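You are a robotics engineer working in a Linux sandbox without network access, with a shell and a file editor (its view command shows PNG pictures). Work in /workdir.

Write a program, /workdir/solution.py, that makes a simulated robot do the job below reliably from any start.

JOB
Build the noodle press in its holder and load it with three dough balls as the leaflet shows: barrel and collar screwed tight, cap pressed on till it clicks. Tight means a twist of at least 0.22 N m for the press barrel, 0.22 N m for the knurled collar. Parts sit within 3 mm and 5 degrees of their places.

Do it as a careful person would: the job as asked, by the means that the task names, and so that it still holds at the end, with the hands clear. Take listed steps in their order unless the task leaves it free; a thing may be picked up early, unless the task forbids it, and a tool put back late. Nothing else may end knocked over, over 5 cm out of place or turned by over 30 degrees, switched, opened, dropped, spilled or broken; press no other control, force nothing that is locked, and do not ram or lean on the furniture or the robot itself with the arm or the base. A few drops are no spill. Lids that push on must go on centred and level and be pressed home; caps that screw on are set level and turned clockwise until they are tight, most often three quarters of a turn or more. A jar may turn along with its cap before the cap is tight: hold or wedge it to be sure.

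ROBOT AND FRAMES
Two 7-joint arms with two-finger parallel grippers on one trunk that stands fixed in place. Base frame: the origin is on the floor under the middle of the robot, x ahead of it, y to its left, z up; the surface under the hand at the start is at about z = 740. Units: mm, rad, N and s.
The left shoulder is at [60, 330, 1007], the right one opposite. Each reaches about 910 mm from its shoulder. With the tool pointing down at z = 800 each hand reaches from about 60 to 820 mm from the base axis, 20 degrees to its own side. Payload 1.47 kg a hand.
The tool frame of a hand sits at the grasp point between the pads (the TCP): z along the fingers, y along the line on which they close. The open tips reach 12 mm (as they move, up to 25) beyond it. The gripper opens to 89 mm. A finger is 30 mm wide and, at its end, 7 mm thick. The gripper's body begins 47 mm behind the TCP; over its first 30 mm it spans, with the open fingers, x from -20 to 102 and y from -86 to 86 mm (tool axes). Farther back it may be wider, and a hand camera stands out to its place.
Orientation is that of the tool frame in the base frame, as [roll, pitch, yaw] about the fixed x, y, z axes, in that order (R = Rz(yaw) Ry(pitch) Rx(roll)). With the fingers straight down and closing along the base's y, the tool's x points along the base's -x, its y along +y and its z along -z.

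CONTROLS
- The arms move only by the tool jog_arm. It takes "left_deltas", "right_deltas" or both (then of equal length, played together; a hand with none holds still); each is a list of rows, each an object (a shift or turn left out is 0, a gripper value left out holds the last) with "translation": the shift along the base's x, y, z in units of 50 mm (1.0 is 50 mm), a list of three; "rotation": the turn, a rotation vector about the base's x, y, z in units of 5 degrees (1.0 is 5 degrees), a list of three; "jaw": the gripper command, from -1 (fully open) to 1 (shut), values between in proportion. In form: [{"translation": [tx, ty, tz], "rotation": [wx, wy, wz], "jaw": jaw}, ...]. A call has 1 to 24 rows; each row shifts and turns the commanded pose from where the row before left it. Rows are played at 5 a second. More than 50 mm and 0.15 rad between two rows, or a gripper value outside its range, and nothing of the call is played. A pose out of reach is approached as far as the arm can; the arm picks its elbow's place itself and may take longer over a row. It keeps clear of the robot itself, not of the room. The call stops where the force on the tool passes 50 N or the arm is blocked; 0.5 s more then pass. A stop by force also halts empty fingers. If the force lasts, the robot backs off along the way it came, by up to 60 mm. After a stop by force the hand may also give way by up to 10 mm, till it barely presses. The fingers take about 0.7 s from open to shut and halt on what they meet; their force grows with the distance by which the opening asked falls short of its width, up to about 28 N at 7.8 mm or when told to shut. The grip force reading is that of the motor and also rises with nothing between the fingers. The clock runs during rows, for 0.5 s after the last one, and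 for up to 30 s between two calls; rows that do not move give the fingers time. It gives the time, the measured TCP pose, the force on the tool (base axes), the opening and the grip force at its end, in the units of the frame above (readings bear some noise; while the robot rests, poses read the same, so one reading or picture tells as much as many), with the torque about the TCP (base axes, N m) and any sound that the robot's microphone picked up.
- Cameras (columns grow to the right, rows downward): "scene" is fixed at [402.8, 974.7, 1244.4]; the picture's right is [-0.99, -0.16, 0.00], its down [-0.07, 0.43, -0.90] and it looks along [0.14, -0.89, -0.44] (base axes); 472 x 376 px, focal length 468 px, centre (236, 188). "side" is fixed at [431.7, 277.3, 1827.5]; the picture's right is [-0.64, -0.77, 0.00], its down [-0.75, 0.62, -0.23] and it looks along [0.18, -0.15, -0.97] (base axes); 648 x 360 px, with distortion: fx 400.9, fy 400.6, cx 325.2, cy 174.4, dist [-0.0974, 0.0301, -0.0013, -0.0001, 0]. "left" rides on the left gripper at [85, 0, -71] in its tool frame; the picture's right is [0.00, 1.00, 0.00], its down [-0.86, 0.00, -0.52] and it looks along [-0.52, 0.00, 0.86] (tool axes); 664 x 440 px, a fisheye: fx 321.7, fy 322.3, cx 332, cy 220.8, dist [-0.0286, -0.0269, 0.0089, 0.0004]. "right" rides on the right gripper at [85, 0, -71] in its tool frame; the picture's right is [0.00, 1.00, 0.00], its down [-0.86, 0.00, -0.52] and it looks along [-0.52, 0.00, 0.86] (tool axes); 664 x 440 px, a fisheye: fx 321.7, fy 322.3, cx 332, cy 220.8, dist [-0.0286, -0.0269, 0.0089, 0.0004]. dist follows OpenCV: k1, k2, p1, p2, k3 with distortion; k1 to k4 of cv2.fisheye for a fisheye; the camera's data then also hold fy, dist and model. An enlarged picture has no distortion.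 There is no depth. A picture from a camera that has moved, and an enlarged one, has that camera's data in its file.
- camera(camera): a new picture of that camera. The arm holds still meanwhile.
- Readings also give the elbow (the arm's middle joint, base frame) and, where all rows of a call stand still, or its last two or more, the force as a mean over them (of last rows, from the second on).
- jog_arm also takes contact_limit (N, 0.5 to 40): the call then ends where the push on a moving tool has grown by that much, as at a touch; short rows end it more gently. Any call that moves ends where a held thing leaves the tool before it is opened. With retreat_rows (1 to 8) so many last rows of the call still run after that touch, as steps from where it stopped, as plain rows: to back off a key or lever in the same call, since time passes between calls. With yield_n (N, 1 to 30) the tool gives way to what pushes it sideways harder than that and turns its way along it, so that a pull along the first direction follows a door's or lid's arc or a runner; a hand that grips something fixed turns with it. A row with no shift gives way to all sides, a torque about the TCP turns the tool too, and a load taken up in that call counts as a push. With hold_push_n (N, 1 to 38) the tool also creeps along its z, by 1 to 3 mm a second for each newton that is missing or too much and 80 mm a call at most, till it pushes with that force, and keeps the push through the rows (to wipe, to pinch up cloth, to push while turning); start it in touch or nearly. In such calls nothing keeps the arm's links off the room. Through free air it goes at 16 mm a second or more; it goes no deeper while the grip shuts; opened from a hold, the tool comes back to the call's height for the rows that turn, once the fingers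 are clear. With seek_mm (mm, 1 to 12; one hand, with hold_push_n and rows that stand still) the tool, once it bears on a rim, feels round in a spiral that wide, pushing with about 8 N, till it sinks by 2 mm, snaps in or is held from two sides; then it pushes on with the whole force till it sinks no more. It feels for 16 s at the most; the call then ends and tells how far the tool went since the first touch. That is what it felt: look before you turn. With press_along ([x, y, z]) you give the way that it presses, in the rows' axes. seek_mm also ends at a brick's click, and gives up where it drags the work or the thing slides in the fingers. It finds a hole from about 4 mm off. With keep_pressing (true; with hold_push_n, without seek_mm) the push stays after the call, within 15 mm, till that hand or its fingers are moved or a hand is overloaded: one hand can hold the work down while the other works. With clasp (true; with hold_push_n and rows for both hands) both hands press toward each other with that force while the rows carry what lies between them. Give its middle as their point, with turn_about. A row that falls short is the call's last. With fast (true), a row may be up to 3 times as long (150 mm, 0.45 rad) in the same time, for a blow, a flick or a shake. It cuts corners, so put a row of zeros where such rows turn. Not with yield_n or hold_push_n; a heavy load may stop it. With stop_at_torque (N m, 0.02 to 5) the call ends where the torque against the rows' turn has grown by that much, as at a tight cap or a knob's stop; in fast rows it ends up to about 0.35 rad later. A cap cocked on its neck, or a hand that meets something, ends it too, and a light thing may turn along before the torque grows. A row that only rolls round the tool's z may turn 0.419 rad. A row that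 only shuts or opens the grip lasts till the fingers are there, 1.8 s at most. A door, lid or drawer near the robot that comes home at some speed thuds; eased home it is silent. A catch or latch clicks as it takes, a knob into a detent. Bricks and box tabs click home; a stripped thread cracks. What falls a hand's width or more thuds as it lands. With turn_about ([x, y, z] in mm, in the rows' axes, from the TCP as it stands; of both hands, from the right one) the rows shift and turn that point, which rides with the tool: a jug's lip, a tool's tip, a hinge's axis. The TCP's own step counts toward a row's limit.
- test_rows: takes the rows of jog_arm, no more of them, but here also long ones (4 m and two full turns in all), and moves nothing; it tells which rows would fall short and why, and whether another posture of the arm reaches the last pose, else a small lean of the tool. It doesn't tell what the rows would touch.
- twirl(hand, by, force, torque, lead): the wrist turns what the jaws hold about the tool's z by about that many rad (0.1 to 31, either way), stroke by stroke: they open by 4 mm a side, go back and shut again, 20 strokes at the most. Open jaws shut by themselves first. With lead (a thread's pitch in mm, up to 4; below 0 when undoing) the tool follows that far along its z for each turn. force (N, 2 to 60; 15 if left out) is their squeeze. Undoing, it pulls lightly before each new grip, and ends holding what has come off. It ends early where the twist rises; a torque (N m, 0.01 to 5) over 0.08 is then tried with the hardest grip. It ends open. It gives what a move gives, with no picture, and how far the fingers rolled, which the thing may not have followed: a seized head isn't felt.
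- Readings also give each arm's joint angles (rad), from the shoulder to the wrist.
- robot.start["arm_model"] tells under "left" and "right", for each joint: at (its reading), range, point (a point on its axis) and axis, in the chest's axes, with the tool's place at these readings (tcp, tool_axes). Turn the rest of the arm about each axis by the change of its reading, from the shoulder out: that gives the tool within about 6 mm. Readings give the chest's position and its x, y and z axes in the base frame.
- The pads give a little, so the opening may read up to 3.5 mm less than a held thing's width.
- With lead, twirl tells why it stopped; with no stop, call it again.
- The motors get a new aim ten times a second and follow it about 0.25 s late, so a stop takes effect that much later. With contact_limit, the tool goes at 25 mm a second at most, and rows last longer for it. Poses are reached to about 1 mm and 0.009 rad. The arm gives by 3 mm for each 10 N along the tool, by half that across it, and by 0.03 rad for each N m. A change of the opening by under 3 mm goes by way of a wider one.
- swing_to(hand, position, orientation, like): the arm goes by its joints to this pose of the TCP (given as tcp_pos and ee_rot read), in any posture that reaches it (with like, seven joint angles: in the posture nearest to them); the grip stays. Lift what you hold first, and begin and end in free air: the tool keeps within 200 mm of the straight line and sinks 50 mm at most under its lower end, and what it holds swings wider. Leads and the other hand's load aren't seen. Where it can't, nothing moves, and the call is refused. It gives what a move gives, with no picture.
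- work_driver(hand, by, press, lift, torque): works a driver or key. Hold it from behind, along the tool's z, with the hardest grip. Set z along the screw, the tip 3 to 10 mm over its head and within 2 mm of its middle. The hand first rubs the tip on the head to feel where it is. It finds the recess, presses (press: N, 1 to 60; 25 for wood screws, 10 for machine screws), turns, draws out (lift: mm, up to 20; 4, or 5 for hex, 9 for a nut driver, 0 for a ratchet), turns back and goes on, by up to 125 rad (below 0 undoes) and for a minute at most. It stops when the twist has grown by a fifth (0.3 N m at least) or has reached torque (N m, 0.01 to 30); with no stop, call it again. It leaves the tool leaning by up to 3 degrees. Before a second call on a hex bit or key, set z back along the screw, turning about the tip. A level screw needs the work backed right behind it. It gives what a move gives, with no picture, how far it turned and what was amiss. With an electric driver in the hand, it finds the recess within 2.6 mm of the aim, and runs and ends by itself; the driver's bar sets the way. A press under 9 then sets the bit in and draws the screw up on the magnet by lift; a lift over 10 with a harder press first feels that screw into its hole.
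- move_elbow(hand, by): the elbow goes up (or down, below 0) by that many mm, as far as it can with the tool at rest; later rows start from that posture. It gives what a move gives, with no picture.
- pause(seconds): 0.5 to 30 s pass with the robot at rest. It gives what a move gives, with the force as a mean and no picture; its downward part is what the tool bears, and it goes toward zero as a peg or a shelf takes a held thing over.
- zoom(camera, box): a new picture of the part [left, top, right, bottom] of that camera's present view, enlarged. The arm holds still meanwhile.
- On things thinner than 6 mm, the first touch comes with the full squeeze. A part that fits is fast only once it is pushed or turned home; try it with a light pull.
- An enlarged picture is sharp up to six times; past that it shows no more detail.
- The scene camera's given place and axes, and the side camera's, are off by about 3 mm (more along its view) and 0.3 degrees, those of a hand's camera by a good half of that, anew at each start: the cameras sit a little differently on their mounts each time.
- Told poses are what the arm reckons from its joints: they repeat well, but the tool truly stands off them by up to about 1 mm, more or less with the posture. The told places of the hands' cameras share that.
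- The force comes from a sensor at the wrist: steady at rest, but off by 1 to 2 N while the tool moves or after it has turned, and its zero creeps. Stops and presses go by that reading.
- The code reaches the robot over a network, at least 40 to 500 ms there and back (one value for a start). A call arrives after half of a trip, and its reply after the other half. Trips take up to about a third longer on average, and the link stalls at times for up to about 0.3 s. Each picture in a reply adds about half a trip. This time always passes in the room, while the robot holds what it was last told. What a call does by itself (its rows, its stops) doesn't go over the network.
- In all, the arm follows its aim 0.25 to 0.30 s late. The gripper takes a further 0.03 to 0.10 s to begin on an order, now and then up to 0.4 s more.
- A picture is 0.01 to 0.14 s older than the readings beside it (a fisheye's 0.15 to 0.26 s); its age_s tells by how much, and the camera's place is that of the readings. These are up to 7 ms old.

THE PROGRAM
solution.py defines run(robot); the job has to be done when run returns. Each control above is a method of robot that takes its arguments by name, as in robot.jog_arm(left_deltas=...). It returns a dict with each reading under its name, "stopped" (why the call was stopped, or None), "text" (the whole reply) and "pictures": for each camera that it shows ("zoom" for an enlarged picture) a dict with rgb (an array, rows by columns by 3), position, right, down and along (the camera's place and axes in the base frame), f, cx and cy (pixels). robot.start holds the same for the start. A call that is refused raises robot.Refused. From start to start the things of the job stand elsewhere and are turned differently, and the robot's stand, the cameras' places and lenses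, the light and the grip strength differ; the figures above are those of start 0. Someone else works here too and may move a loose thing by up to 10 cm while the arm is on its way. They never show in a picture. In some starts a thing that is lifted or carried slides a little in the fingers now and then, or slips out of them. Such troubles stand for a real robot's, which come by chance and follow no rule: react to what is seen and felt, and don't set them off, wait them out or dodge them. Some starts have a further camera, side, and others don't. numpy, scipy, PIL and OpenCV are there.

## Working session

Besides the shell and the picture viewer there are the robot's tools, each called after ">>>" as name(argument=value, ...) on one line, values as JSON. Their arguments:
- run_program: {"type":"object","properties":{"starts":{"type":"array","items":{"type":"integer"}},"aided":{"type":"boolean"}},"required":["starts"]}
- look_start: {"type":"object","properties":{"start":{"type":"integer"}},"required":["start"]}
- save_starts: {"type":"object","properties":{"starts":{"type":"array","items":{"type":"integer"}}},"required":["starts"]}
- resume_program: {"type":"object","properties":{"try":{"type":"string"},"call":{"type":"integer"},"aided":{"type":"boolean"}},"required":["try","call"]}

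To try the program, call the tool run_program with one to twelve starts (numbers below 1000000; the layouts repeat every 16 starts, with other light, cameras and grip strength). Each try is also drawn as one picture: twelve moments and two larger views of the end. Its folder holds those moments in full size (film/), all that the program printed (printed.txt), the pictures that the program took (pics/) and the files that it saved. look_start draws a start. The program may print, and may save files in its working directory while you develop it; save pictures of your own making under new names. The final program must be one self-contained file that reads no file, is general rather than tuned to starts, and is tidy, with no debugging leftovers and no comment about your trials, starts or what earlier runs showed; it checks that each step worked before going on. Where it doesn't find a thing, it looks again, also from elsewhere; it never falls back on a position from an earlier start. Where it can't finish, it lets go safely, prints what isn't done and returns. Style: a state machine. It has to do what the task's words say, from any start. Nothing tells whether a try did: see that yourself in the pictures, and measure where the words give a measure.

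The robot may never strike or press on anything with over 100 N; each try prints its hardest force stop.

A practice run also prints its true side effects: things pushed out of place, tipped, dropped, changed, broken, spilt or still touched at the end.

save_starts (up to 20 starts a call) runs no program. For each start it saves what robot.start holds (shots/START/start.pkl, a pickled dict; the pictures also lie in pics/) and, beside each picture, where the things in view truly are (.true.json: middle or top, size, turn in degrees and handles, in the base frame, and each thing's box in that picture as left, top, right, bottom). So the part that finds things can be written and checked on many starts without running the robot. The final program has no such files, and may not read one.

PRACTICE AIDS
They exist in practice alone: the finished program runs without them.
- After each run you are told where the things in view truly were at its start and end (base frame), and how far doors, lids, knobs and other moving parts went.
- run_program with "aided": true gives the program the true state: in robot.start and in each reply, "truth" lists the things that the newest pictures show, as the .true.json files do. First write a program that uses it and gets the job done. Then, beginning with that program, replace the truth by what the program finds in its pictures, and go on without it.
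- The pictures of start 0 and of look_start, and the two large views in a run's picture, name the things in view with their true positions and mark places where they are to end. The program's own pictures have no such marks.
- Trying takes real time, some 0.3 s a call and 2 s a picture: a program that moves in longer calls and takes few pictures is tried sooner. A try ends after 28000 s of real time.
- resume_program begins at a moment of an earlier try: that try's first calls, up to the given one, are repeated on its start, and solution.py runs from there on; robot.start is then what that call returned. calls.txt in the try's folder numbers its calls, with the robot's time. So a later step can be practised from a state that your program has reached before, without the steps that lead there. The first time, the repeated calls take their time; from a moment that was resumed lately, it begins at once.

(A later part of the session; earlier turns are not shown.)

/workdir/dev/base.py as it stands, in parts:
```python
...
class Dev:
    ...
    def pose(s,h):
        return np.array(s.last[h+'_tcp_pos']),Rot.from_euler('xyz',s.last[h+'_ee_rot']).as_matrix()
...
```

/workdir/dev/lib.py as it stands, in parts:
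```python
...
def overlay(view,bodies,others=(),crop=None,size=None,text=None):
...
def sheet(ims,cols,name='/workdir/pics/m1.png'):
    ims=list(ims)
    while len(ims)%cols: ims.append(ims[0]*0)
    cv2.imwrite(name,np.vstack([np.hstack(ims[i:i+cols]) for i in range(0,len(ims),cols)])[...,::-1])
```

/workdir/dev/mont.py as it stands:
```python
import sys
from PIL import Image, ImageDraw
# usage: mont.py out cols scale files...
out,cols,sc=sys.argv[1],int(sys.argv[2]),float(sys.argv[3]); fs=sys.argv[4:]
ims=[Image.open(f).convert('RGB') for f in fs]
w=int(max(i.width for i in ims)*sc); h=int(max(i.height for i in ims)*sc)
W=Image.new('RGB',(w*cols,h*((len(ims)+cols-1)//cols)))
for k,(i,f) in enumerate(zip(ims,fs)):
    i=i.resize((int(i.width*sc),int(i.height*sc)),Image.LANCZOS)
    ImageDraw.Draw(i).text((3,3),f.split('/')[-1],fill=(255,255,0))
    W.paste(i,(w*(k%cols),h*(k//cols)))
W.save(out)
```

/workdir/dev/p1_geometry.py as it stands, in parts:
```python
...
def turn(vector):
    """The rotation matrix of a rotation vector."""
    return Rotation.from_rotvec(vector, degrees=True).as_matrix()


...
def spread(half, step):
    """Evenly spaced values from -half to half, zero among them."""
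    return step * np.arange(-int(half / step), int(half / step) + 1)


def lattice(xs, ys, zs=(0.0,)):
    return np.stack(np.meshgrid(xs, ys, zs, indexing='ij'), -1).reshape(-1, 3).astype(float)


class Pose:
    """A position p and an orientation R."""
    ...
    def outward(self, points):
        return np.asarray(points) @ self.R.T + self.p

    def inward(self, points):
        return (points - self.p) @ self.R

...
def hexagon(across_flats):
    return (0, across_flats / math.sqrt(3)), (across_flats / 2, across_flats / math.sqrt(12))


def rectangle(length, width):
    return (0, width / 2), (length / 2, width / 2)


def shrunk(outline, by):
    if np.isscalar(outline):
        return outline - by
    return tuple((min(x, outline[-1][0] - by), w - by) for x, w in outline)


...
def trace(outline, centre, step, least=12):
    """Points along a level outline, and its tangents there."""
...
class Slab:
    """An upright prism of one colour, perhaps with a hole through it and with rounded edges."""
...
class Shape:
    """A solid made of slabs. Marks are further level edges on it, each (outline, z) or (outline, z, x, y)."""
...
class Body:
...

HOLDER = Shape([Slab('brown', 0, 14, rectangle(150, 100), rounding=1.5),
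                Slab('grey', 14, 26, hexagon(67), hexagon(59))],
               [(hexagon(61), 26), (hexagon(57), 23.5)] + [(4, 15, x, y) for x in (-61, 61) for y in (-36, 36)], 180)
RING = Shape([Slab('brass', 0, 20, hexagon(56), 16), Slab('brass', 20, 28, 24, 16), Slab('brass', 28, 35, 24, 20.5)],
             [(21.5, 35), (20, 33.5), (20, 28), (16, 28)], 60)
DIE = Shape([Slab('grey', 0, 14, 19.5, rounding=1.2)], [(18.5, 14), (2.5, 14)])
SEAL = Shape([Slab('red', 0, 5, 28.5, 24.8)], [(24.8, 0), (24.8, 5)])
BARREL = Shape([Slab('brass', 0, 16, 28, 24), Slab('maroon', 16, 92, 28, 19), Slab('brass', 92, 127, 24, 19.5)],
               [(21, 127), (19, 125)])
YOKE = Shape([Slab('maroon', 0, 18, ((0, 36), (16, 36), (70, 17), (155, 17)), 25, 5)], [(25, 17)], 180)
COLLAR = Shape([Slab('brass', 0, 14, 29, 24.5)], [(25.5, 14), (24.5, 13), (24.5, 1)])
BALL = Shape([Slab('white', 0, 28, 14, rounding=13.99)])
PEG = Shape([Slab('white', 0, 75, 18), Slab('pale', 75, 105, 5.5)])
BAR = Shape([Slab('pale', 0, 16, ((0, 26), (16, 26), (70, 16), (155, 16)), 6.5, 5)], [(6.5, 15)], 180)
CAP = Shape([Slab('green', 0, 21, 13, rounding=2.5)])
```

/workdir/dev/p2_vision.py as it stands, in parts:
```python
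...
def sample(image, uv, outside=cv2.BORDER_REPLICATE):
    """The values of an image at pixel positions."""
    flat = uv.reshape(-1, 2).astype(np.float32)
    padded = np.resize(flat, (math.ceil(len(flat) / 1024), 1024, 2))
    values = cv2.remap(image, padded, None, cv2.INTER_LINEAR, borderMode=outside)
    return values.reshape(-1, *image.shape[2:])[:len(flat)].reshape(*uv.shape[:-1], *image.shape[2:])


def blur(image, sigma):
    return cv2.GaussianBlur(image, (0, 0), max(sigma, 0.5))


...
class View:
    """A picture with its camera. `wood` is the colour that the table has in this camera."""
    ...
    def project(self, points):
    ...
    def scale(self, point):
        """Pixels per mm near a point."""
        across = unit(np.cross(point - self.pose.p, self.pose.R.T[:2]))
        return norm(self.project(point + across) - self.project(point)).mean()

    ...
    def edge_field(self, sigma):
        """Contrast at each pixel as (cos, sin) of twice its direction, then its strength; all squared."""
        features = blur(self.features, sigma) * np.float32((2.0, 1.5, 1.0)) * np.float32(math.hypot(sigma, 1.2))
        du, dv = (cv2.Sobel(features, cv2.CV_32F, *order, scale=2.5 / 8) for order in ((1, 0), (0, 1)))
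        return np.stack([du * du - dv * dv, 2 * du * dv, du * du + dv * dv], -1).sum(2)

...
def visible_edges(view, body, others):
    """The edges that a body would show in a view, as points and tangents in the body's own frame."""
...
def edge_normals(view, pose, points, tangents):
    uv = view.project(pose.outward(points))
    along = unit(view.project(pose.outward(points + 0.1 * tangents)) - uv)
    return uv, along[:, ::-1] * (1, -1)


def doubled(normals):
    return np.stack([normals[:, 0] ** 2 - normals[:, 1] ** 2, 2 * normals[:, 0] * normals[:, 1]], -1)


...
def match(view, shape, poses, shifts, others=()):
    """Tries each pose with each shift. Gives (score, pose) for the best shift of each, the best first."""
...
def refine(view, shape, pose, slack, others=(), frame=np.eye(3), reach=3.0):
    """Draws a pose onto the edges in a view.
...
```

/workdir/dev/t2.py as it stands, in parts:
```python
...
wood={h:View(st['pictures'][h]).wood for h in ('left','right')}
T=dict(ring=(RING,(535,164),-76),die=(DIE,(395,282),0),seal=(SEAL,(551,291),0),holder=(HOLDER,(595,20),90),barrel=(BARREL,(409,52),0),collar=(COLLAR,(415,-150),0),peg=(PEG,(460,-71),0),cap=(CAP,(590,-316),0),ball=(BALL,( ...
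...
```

```bash
cd /workdir/dev && cat > t3.py <<'E'
from t2 import *
cal=pickle.load(open('cal1.pkl','rb'))
tr={t['name']:t for t in json.load(open(glob.glob('/workdir/shots/1/pics/*scene.true.json')[0]))} if 0 else None
def V(n,p):
    h=n.split('_')[0]; v=View(p,wood[h]); v.pose=v.pose*Pose(cal[h][:3],turn(cal[h][3:])); return v
if __name__=='__main__':
  print(open(glob.glob('/workdir/shots/1/pics/*scene.true.json')[0]).read()[:200])
  J=json.load(open(glob.glob('/workdir/shots/1/pics/*scene.true.json')[0]))
  J=J if isinstance(J,list) else J['things']
  for t in J: print(t['name'],t['centre'],t['size'],t['yaw'])
  ims=[]
  for n,p in L:
    hh,name,k=n.split('_')
    if name in('yoke','bar') and k in '013':
        v=V(n,p); sh,xy,yaw=T[name]
        m=match(v,sh,[Pose((*xy,740),turn((yaw+a)*Z)) for a in (-1,0,1)],lattice(spread(6,1),spread(6,1)))
        s=refine(v,sh,m[0][1],(9,9,.1,.1,.1,9))
        print(n,s.pose.p,s.pose.yaw,s.edges)
        ims.append(overlay(v,[Body(sh,s.pose)]))
  sheet(ims,3)
E
python3 t3.py
```

```text
{"time_s": 0.0, "things": [{"name": "six-sided die ring", "centre": [535.0, 164.0, 757.0], "size": [56.0, 65.0, 35.0], "yaw": -76.0, "tilt": 0, "foot_top_z": [740.0, 775.0], "box": [176, 231, 210, 266
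six-sided die ring [535.0, 164.0, 757.0] [56.0, 65.0, 35.0] -76.0
seven-hole die [395.0, 282.0, 747.0] [39.0, 39.0, 14.0] -122.0
rubber seal [551.0, 291.0, 742.0] [57.0, 57.0, 5.0] 99.0
dark handle yoke [731.0, 168.0, 749.0] [310.0, 72.0, 18.0] -95.0
stiff dough ball [508.0, 2.0, 754.0] [28.0, 28.0, 28.0] 19.0
stiff dough ball [574.0, -108.0, 754.0] [28.0, 28.0, 28.0] -49.0
stiff dough ball [600.0, -236.0, 754.0] [28.0, 28.0, 28.0] 168.0
plunger peg [460.0, -71.0, 792.0] [36.0, 36.0, 105.0] -15.0
pale plunger bar [715.0, -173.0, 748.0] [310.0, 52.0, 16.0] -91.0
press barrel [409.0, 52.0, 803.0] [56.0, 56.0, 127.0] -15.0
knurled collar [415.0, -150.0, 747.0] [58.0, 58.0, 14.0] 91.0
plunger cap [590.0, -316.0, 750.0] [26.0, 26.0, 21.0] 12.0
left_yoke_0 [730.79 169.63 739.99] -93.80823183061261 0.5731642572599512
left_yoke_1 [730.4  169.75 740.  ] -93.63791858472186 0.5572111657969209
left_yoke_3 [730.45 169.59 740.  ] -95.61435772301155 0.5859457809928715
right_bar_0 [ 714.99 -174.24  740.01] -91.04419907394085 0.6961125854692202
right_bar_1 [ 714.5  -173.53  740.  ] -91.77499490856111 0.5585769476513045
right_bar_3 [ 714.86 -173.86  740.01] -91.21440521300931 0.774847566008604
```

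View /workdir/pics/m1.png

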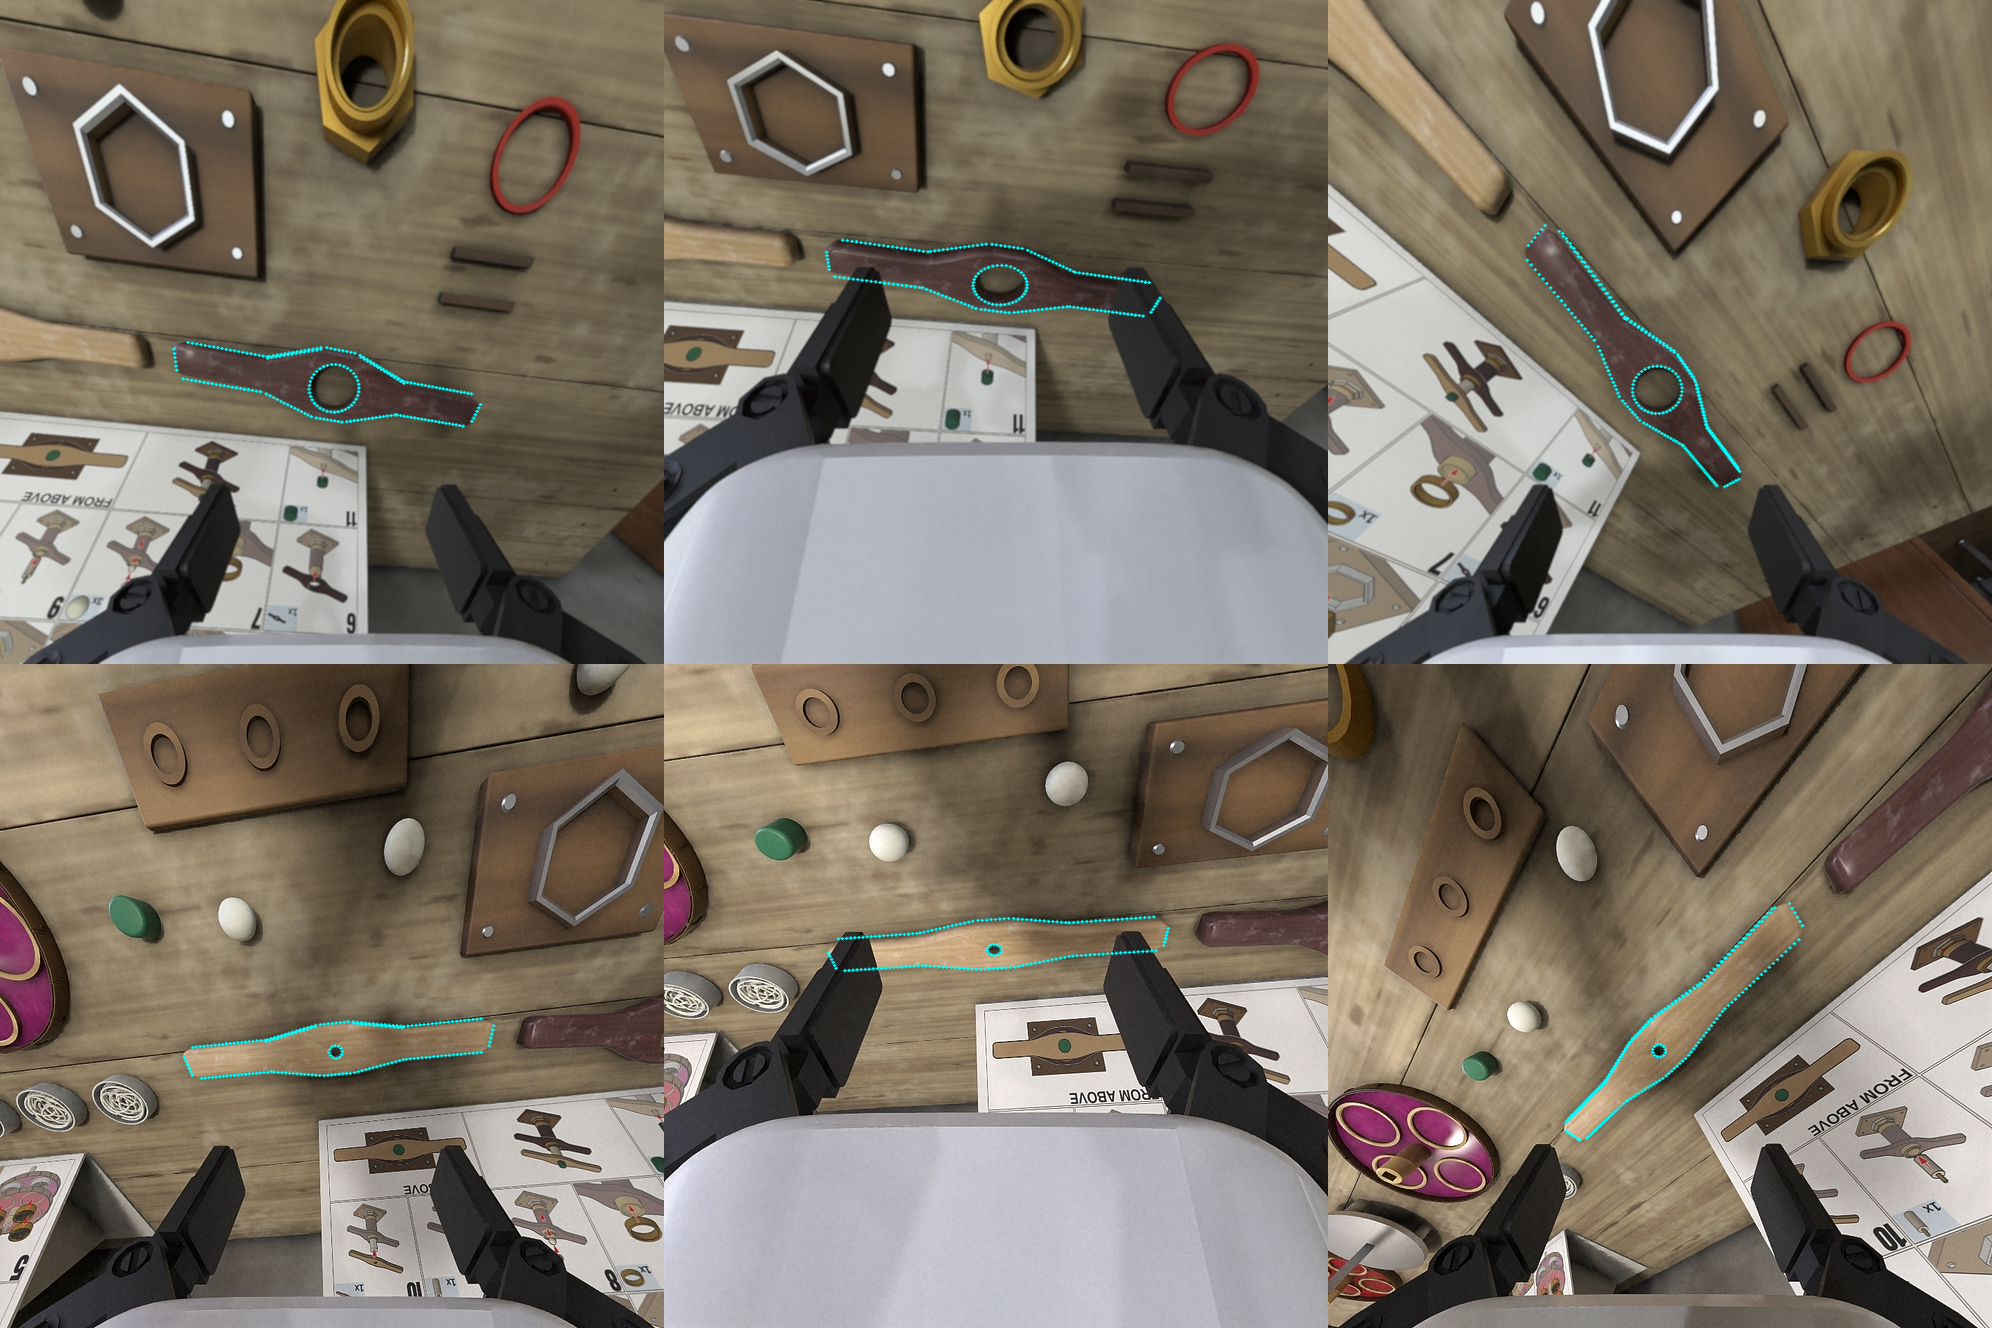

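```bash
cd /workdir/dev && cat > t4.py <<'E'
from t3 import *
ims=[]
for n,p in L:
    hh,name,k=n.split('_')
    if name in('yokec','barc') and k in '0345':
        v=V(n,p); sh,xy,yaw=T[name]
        pose=Pose((730.6,169.6,740),turn(-95*Z)) if name[0]=='y' else Pose((714.9,-174,740),turn(-91.1*Z))
        g=lattice(np.arange(-165,165,.2),np.arange(-42,42,.2),[sh.height/2]).reshape(1650,-1,3).transpose(1,0,2)
        im=sample(v.rgb,v.project(pose.outward(g)),cv2.BORDER_CONSTANT).copy()
        for x in range(-160,161,10):
            for y in range(-40,41,10): cv2.circle(im,(int((x+165)*5),int((y+42)*5)),2 if x%50==0 else 1,(0,255,255),-1)
        cv2.putText(im,n+str(pose.inward(v.pose.p).round()),(5,20),0,.6,(255,255,0),2)
        ims.append(im)
sheet(ims[:4],1); sheet(ims[4:],1,'/workdir/pics/m2.png')
E
python3 t4.py
```

```text
(no output)
```

View /workdir/pics/m1.png

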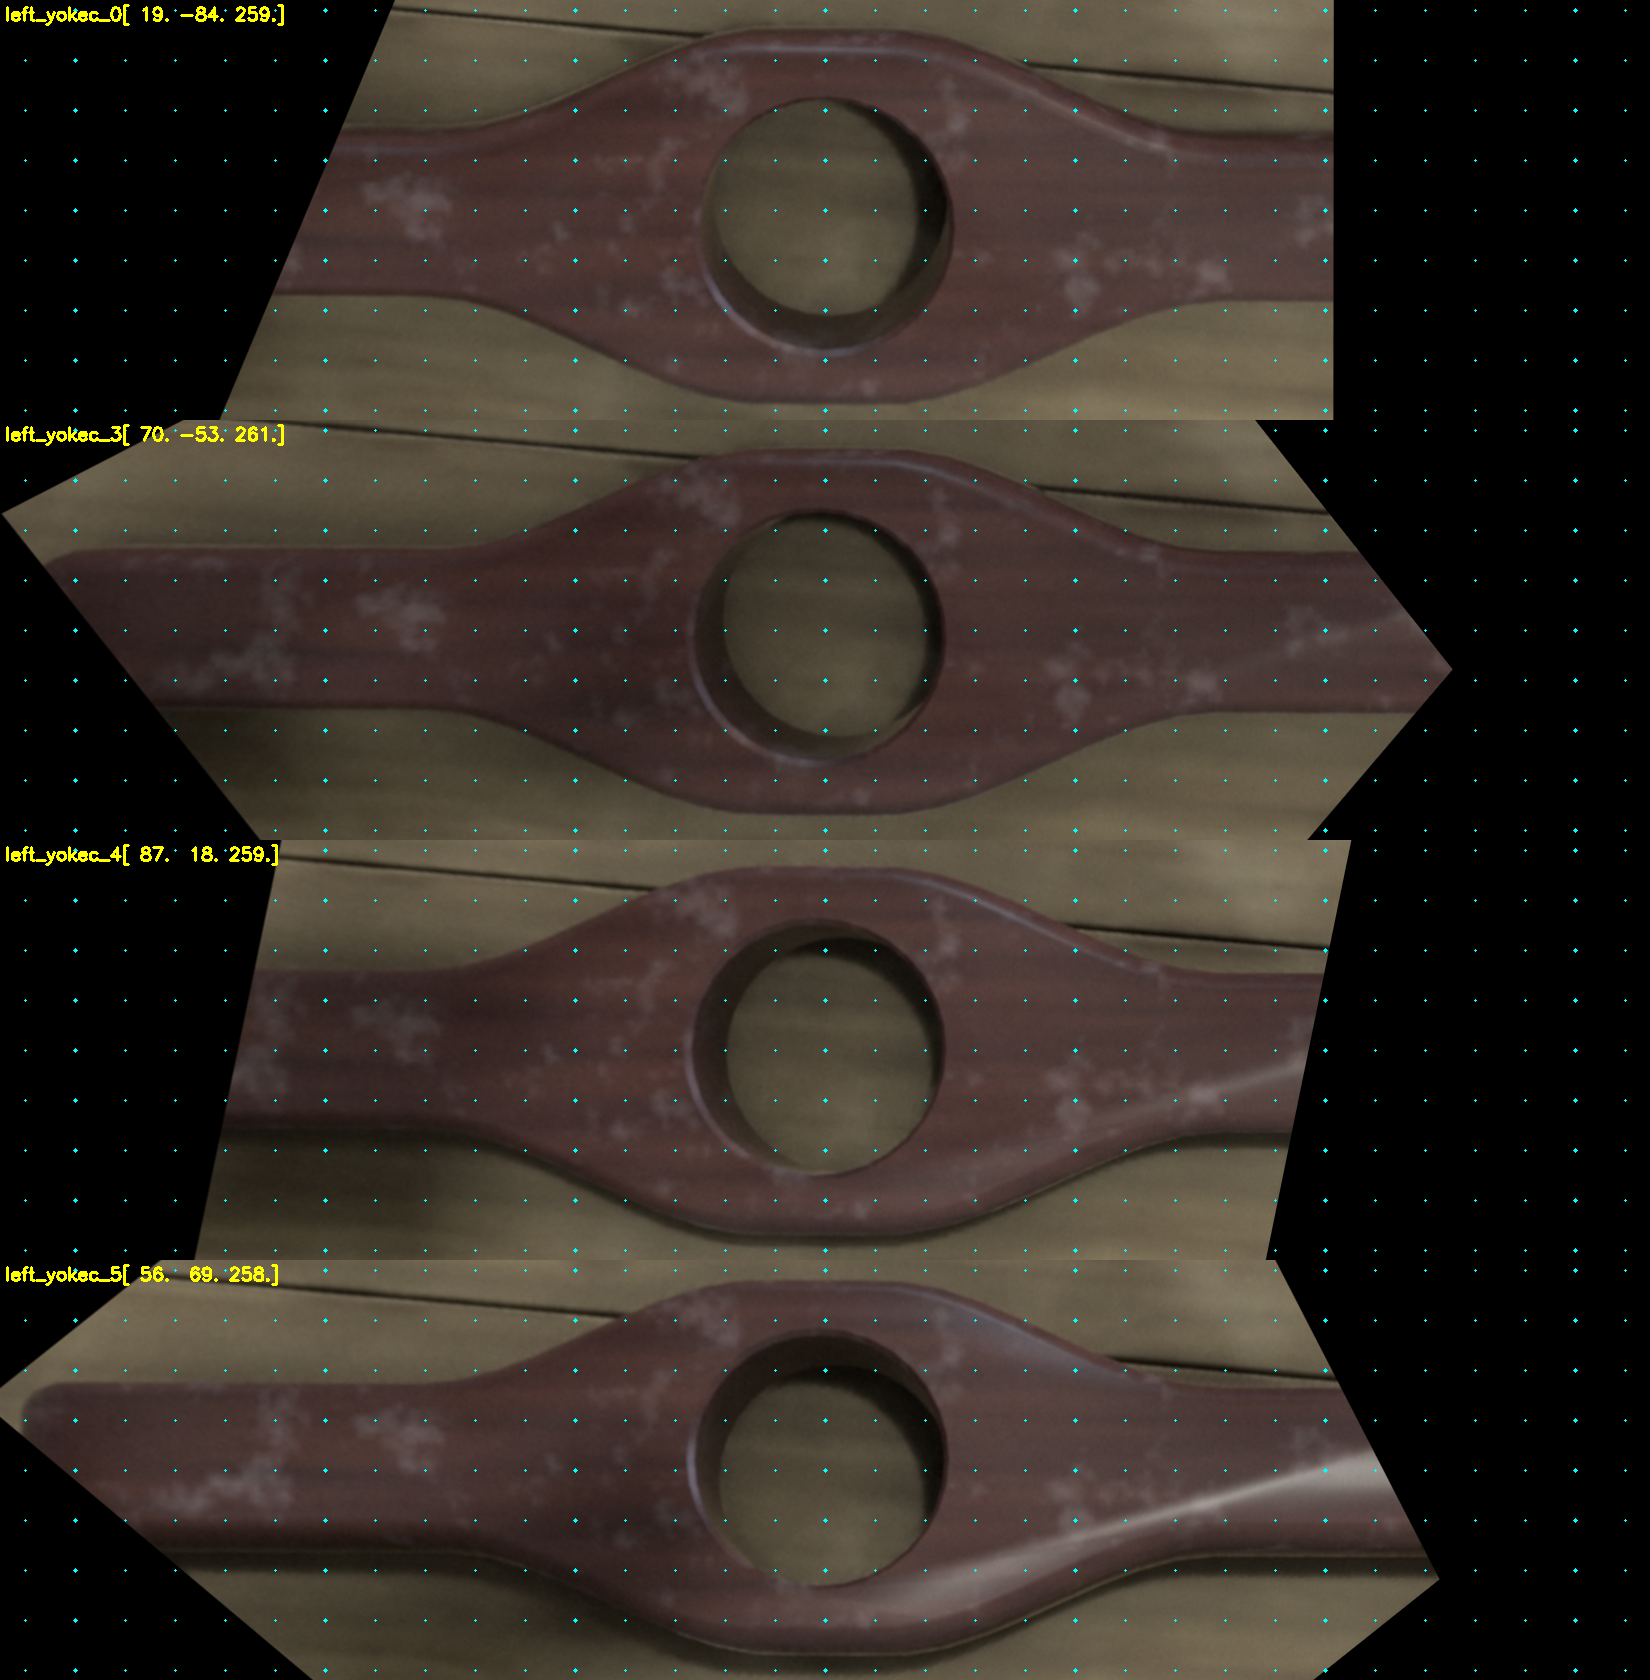

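```bash
cd /workdir/dev && cat > t5.py <<'E'
from t3 import *
from scipy.optimize import minimize
def handle(wide,narrow,a,b,end=155):
    t=np.linspace(0,1,9)
    return ((0,wide),*zip(a+(b-a)*t,wide+(narrow-wide)*t*t*(3-2*t)),(end,narrow))
for nm,x0,col,H in (('yoke',[730.6,169.6,-94.7,36,15,14,80,4,24.5,155,18],'maroon',18),('bar',[714.9,-174,-91.1,26,15,14,80,4,6.5,155,16],'pale',16)):
    views=[V(n,p) for n,p in L if n.split('_')[1] in (nm,nm+'c') and n[-1]!='1']
    def mk(x): return Body(Shape([Slab(col,0,H,handle(*x[3:7],x[9]),x[8],x[7])],[(x[8],x[10]),(x[8],0)],180),Pose((x[0],x[1],740),turn(x[2]*Z)))
    F=[]
    for v in views:
        s=v.scale(mk(x0).middle); f=v.edge_field(.3*s); F.append(blur(f[...,:2]/(f[...,2:]+.25**2),.2*s))
    def cost(x):
        b=mk(x); c=0
        for v,f in zip(views,F):
            uv,n=edge_normals(v,b.pose,*visible_edges(v,b,())); c-=(sample(f,uv)*doubled(n)).sum(-1).mean()
        return c/len(views)
    x=np.array(x0,float); best=cost(x)
    for st in (1,1,.5,.5,.25,.25,.12):
        for i in range(len(x)):
            for sg in (1,-1):
                while True:
                    y=x.copy(); y[i]+=sg*st*(.3 if i==2 else 2 if i in(5,6) else .7); c=cost(y)
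                    if c<best: x,best=y,c
                    else: break
    print(nm,x,best)
E
time python3 t5.py
cat > t6.py <<'E'
from t3 import *
ims=[]
for nm in ('ring','die','seal','barrel','collar','peg','cap','holder'):
    sh,xy,yaw=T[nm]
    views=[V(n,p) for n,p in L if n.split('_')[1]==nm]
    rs=np.arange(0.1,36,.1); zs=np.arange(-3,sh.height+5,.1 if sh.height<40 else .2)
    acc=np.zeros((len(zs),len(rs)))
    for v in views:
        m=match(v,sh,[Pose((*xy,740),turn(yaw*Z))],lattice(spread(4,1),spread(4,1)))
        s=refine(v,sh,m[0][1],(9,9,.01,.01,.01,9 if sh.period else .01))
        sc=v.scale(s.pose.p); f=v.edge_field(.12*sc); f=f[...,:2]/(f[...,2:]+.25**2)
        if nm=='holder': o,t=trace(hexagon(2),0*Z,.1)
        else: o,t=trace(1.,0*Z,1,60)
        for i,z in enumerate(zs):
            pts=(rs[:,None,None]*o+z*Z).reshape(-1,3); uv,n=edge_normals(v,s.pose,pts,np.tile(t,(len(rs),1)))
            acc[i]+=np.maximum(0,(sample(f,uv)*doubled(n)).sum(-1)).reshape(len(rs),-1).mean(1)/len(views)
    from scipy.ndimage import maximum_filter
    pk=np.argwhere((acc==maximum_filter(acc,(21 if sh.height<40 else 15,9)))&(acc>.07))
    print(nm,sorted([(round(float(zs[i]),1),round(float(rs[j]),1),int(100*acc[i,j])) for i,j in pk if 0<i<len(zs)-1 and rs[j]>2],key=lambda a:-a[2])[:14])
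E
time python3 t6.py
```

```text
yoke [730.6  168.82 -94.7   36.35  15.53  10.5   77.76   6.18  24.15 155.08  16.25] -0.5877672548003099
bar [ 714.81 -174.43  -91.21   26.52   15.61    9.52   80.5     5.92    6.67  156.75   14.87] -0.6426782828688953
ring [(33.9, 19.9, 78), (28.1, 16.4, 77), (35.1, 21.0, 73), (35.0, 24.1, 61), (28.0, 20.0, 45), (0.4, 16.3, 40), (20.1, 24.0, 38), (26.3, 24.4, 38), (38.5, 19.1, 36), (29.6, 22.4, 33), (19.8, 28.3, 32), (39.2, 21.7, 32), (29.4, 24.4, 31), (38.9, 17.3, 31)]
die [(14.1, 2.5, 66), (14.2, 18.5, 59), (12.9, 19.5, 55), (1.1, 19.5, 28), (8.1, 21.5, 16), (16.6, 20.5, 16), (5.6, 20.8, 14), (3.5, 21.2, 13), (5.7, 22.8, 13), (14.1, 8.6, 13), (14.2, 13.4, 12), (5.3, 17.2, 11), (-2.9, 17.1, 10), (7.4, 16.5, 10)]
seal [(5.0, 28.6, 90), (4.3, 24.5, 86), (1.5, 24.2, 77), (7.0, 21.8, 27)]
barrel [(124.8, 18.3, 83), (127.0, 20.2, 63), (126.6, 23.6, 60), (91.8, 23.8, 42), (91.6, 28.1, 39), (113.6, 24.5, 39), (120.6, 24.2, 39), (129.2, 21.9, 35), (84.0, 21.8, 33), (92.2, 18.1, 32), (122.0, 22.6, 31), (116.0, 20.1, 29), (87.6, 19.8, 28), (104.4, 11.9, 27)]
collar [(13.1, 24.2, 83), (14.2, 29.1, 77), (14.3, 25.2, 56), (1.2, 24.1, 50), (0.4, 29.2, 37), (5.1, 22.6, 35), (5.0, 30.1, 24), (7.0, 27.3, 23), (9.8, 31.3, 23), (6.4, 29.4, 21), (8.2, 30.9, 21), (7.9, 21.1, 20), (9.1, 27.9, 20), (3.3, 31.0, 19)]
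peg [(75.4, 17.9, 59), (105.6, 4.5, 51), (2.0, 18.0, 37), (75.4, 6.1, 31), (103.6, 6.0, 30), (13.4, 18.3, 20), (83.6, 6.1, 17), (97.4, 6.1, 17), (91.6, 6.1, 16), (25.2, 18.2, 15), (37.0, 18.2, 15), (87.2, 6.1, 15), (31.6, 18.3, 14), (42.8, 18.2, 14)]
cap [(19.9, 12.9, 68), (1.3, 13.0, 42), (12.1, 16.5, 15), (8.4, 15.2, 14), (8.9, 18.1, 9), (5.7, 15.9, 8), (15.3, 17.5, 8)]
holder [(25.1, 33.9, 91), (22.1, 28.5, 85), (25.1, 30.5, 67), (11.2, 32.2, 58), (14.5, 33.4, 58)]
real	0m10.778s
user	0m10.639s
sys	0m0.225s

real	1m25.101s
user	1m24.009s
sys	0m1.141s
```

```bash
cd /workdir/dev && python3 - <<'E'
s=open('p1_geometry.py').read()
i=s.index('HOLDER = Shape(')
s=s[:i]+'''HOLDER = Shape([Slab('brown', 0, 14, rectangle(150, 100), rounding=1.5),
                Slab('grey', 14, 25.7, hexagon(67.6), hexagon(59))],
               [(hexagon(60.8), 25.7), (hexagon(56.8), 22.7)] + [(4, 15, x, y) for x in (-61, 61) for y in (-36, 36)],
               180)
RING = Shape([Slab('brass', 0, 20, hexagon(56), 16.4), Slab('brass', 20, 28, 24, 16.4), Slab('brass', 28, 35, 24, 20.5)],
             [(21, 35), (20, 34), (20, 28), (16.4, 28), (16.4, 0)], 60)
DIE = Shape([Slab('grey', 0, 14, 19.5, rounding=1.2)], [(18.5, 14), (2.5, 14)])
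SEAL = Shape([Slab('red', 0, 5, 28.5, 24.6)], [(24.2, 1.3), (24.4, 4.6)])
BARREL = Shape([Slab('brass', 0, 16, 28, 24), Slab('maroon', 16, 92, 28, 19), Slab('brass', 92, 127, 23.6, 19.3)],
               [(20.2, 127), (18.3, 125)])
YOKE = Shape([Slab('maroon', 0, 18, handles(72.4), 24.2, 6)], [(24.2, 16.5), (24.2, 0)], 180)
COLLAR = Shape([Slab('brass', 0, 14, 29.1, 24.5)], [(25.2, 14), (24.2, 13), (24.2, 1)])
BALL = Shape([Slab('white', 0, 27.7, 13.85, rounding=13.84)])
PEG = Shape([Slab('white', 0, 75, 18), Slab('pale', 75, 105, 6, rounding=1.5)], [(4.5, 105)])
BAR = Shape([Slab('pale', 0, 16, handles(52.6), 6.6, 6)], [(6.6, 15)], 180)
CAP = Shape([Slab('green', 0, 21, 13, rounding=2)])


'''
s=s.replace('''def shrunk(outline, by):''','''def handles(width):
    """A cross piece: that wide in the middle, easing into a handle on either side."""
    t = np.linspace(0, 1, 9)
    return (0, width / 2), *zip(10 + 69 * t, width / 2 + (15.4 - width / 2) * t * t * (3 - 2 * t)), (155, 15.4)


def shrunk(outline, by):''')
open('p1_geometry.py','w').write(s)
E
python3 t2.py; python3 mont.py /workdir/pics/m1.png 3 1 /workdir/shots/{0,3,4,5,9,14}/pics/000_right.png /workdir/shots/{0,3,4,5,9,14}/pics/000_left.png
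```

```text
left [-0.32 -1.51 -1.82 -0.01 -0.06 -0.1 ] rms [0.31 0.31 0.63]
   barrel [-0.44  0.74  0.37] scale 0.9962 [0.85 0.8  0.8  0.76 0.84 0.81 0.82]
   die [-1.12  0.02 -0.1 ] scale 1.0014 [0.92 0.92 0.89 0.97 0.95 0.94 0.93]
   holder [-0.52  0.73 -0.06] scale 0.9972 [0.72 0.73 0.76 0.71 0.63 0.61 0.69 0.63]
   ring [-1.01  1.34 -0.09] scale 1.0026 [0.86 0.89 0.89 0.84 0.87 0.89 0.84]
   seal [-0.69  0.89 -0.12] scale 1.0038 [0.9  0.92 0.89 0.89 0.9  0.92 0.92]
right [ 0.63  0.33  0.36  0.06 -0.05  0.14] rms [0.43 0.4  0.45]
   ball [ 0.62 -1.06  0.17] scale 0.9960 [0.92 0.96 0.97 0.94 0.93 0.91 0.96]
   cap [-0.37 -0.85 -0.28] scale 1.0006 [0.96 0.96 0.94 0.98 0.95 0.94 0.97]
   collar [ 0.41 -0.83 -0.04] scale 1.0001 [0.92 0.94 0.93 0.91 0.93 0.94 0.95]
   holder [ 0.19 -1.03  0.11] scale 1.0001 [0.78 0.79 0.75 0.74 0.72 0.68 0.75 0.74]
   peg [ 0.28 -0.65  0.03] scale 0.9956 [0.85 0.84 0.86 0.89 0.86 0.83 0.87]
```

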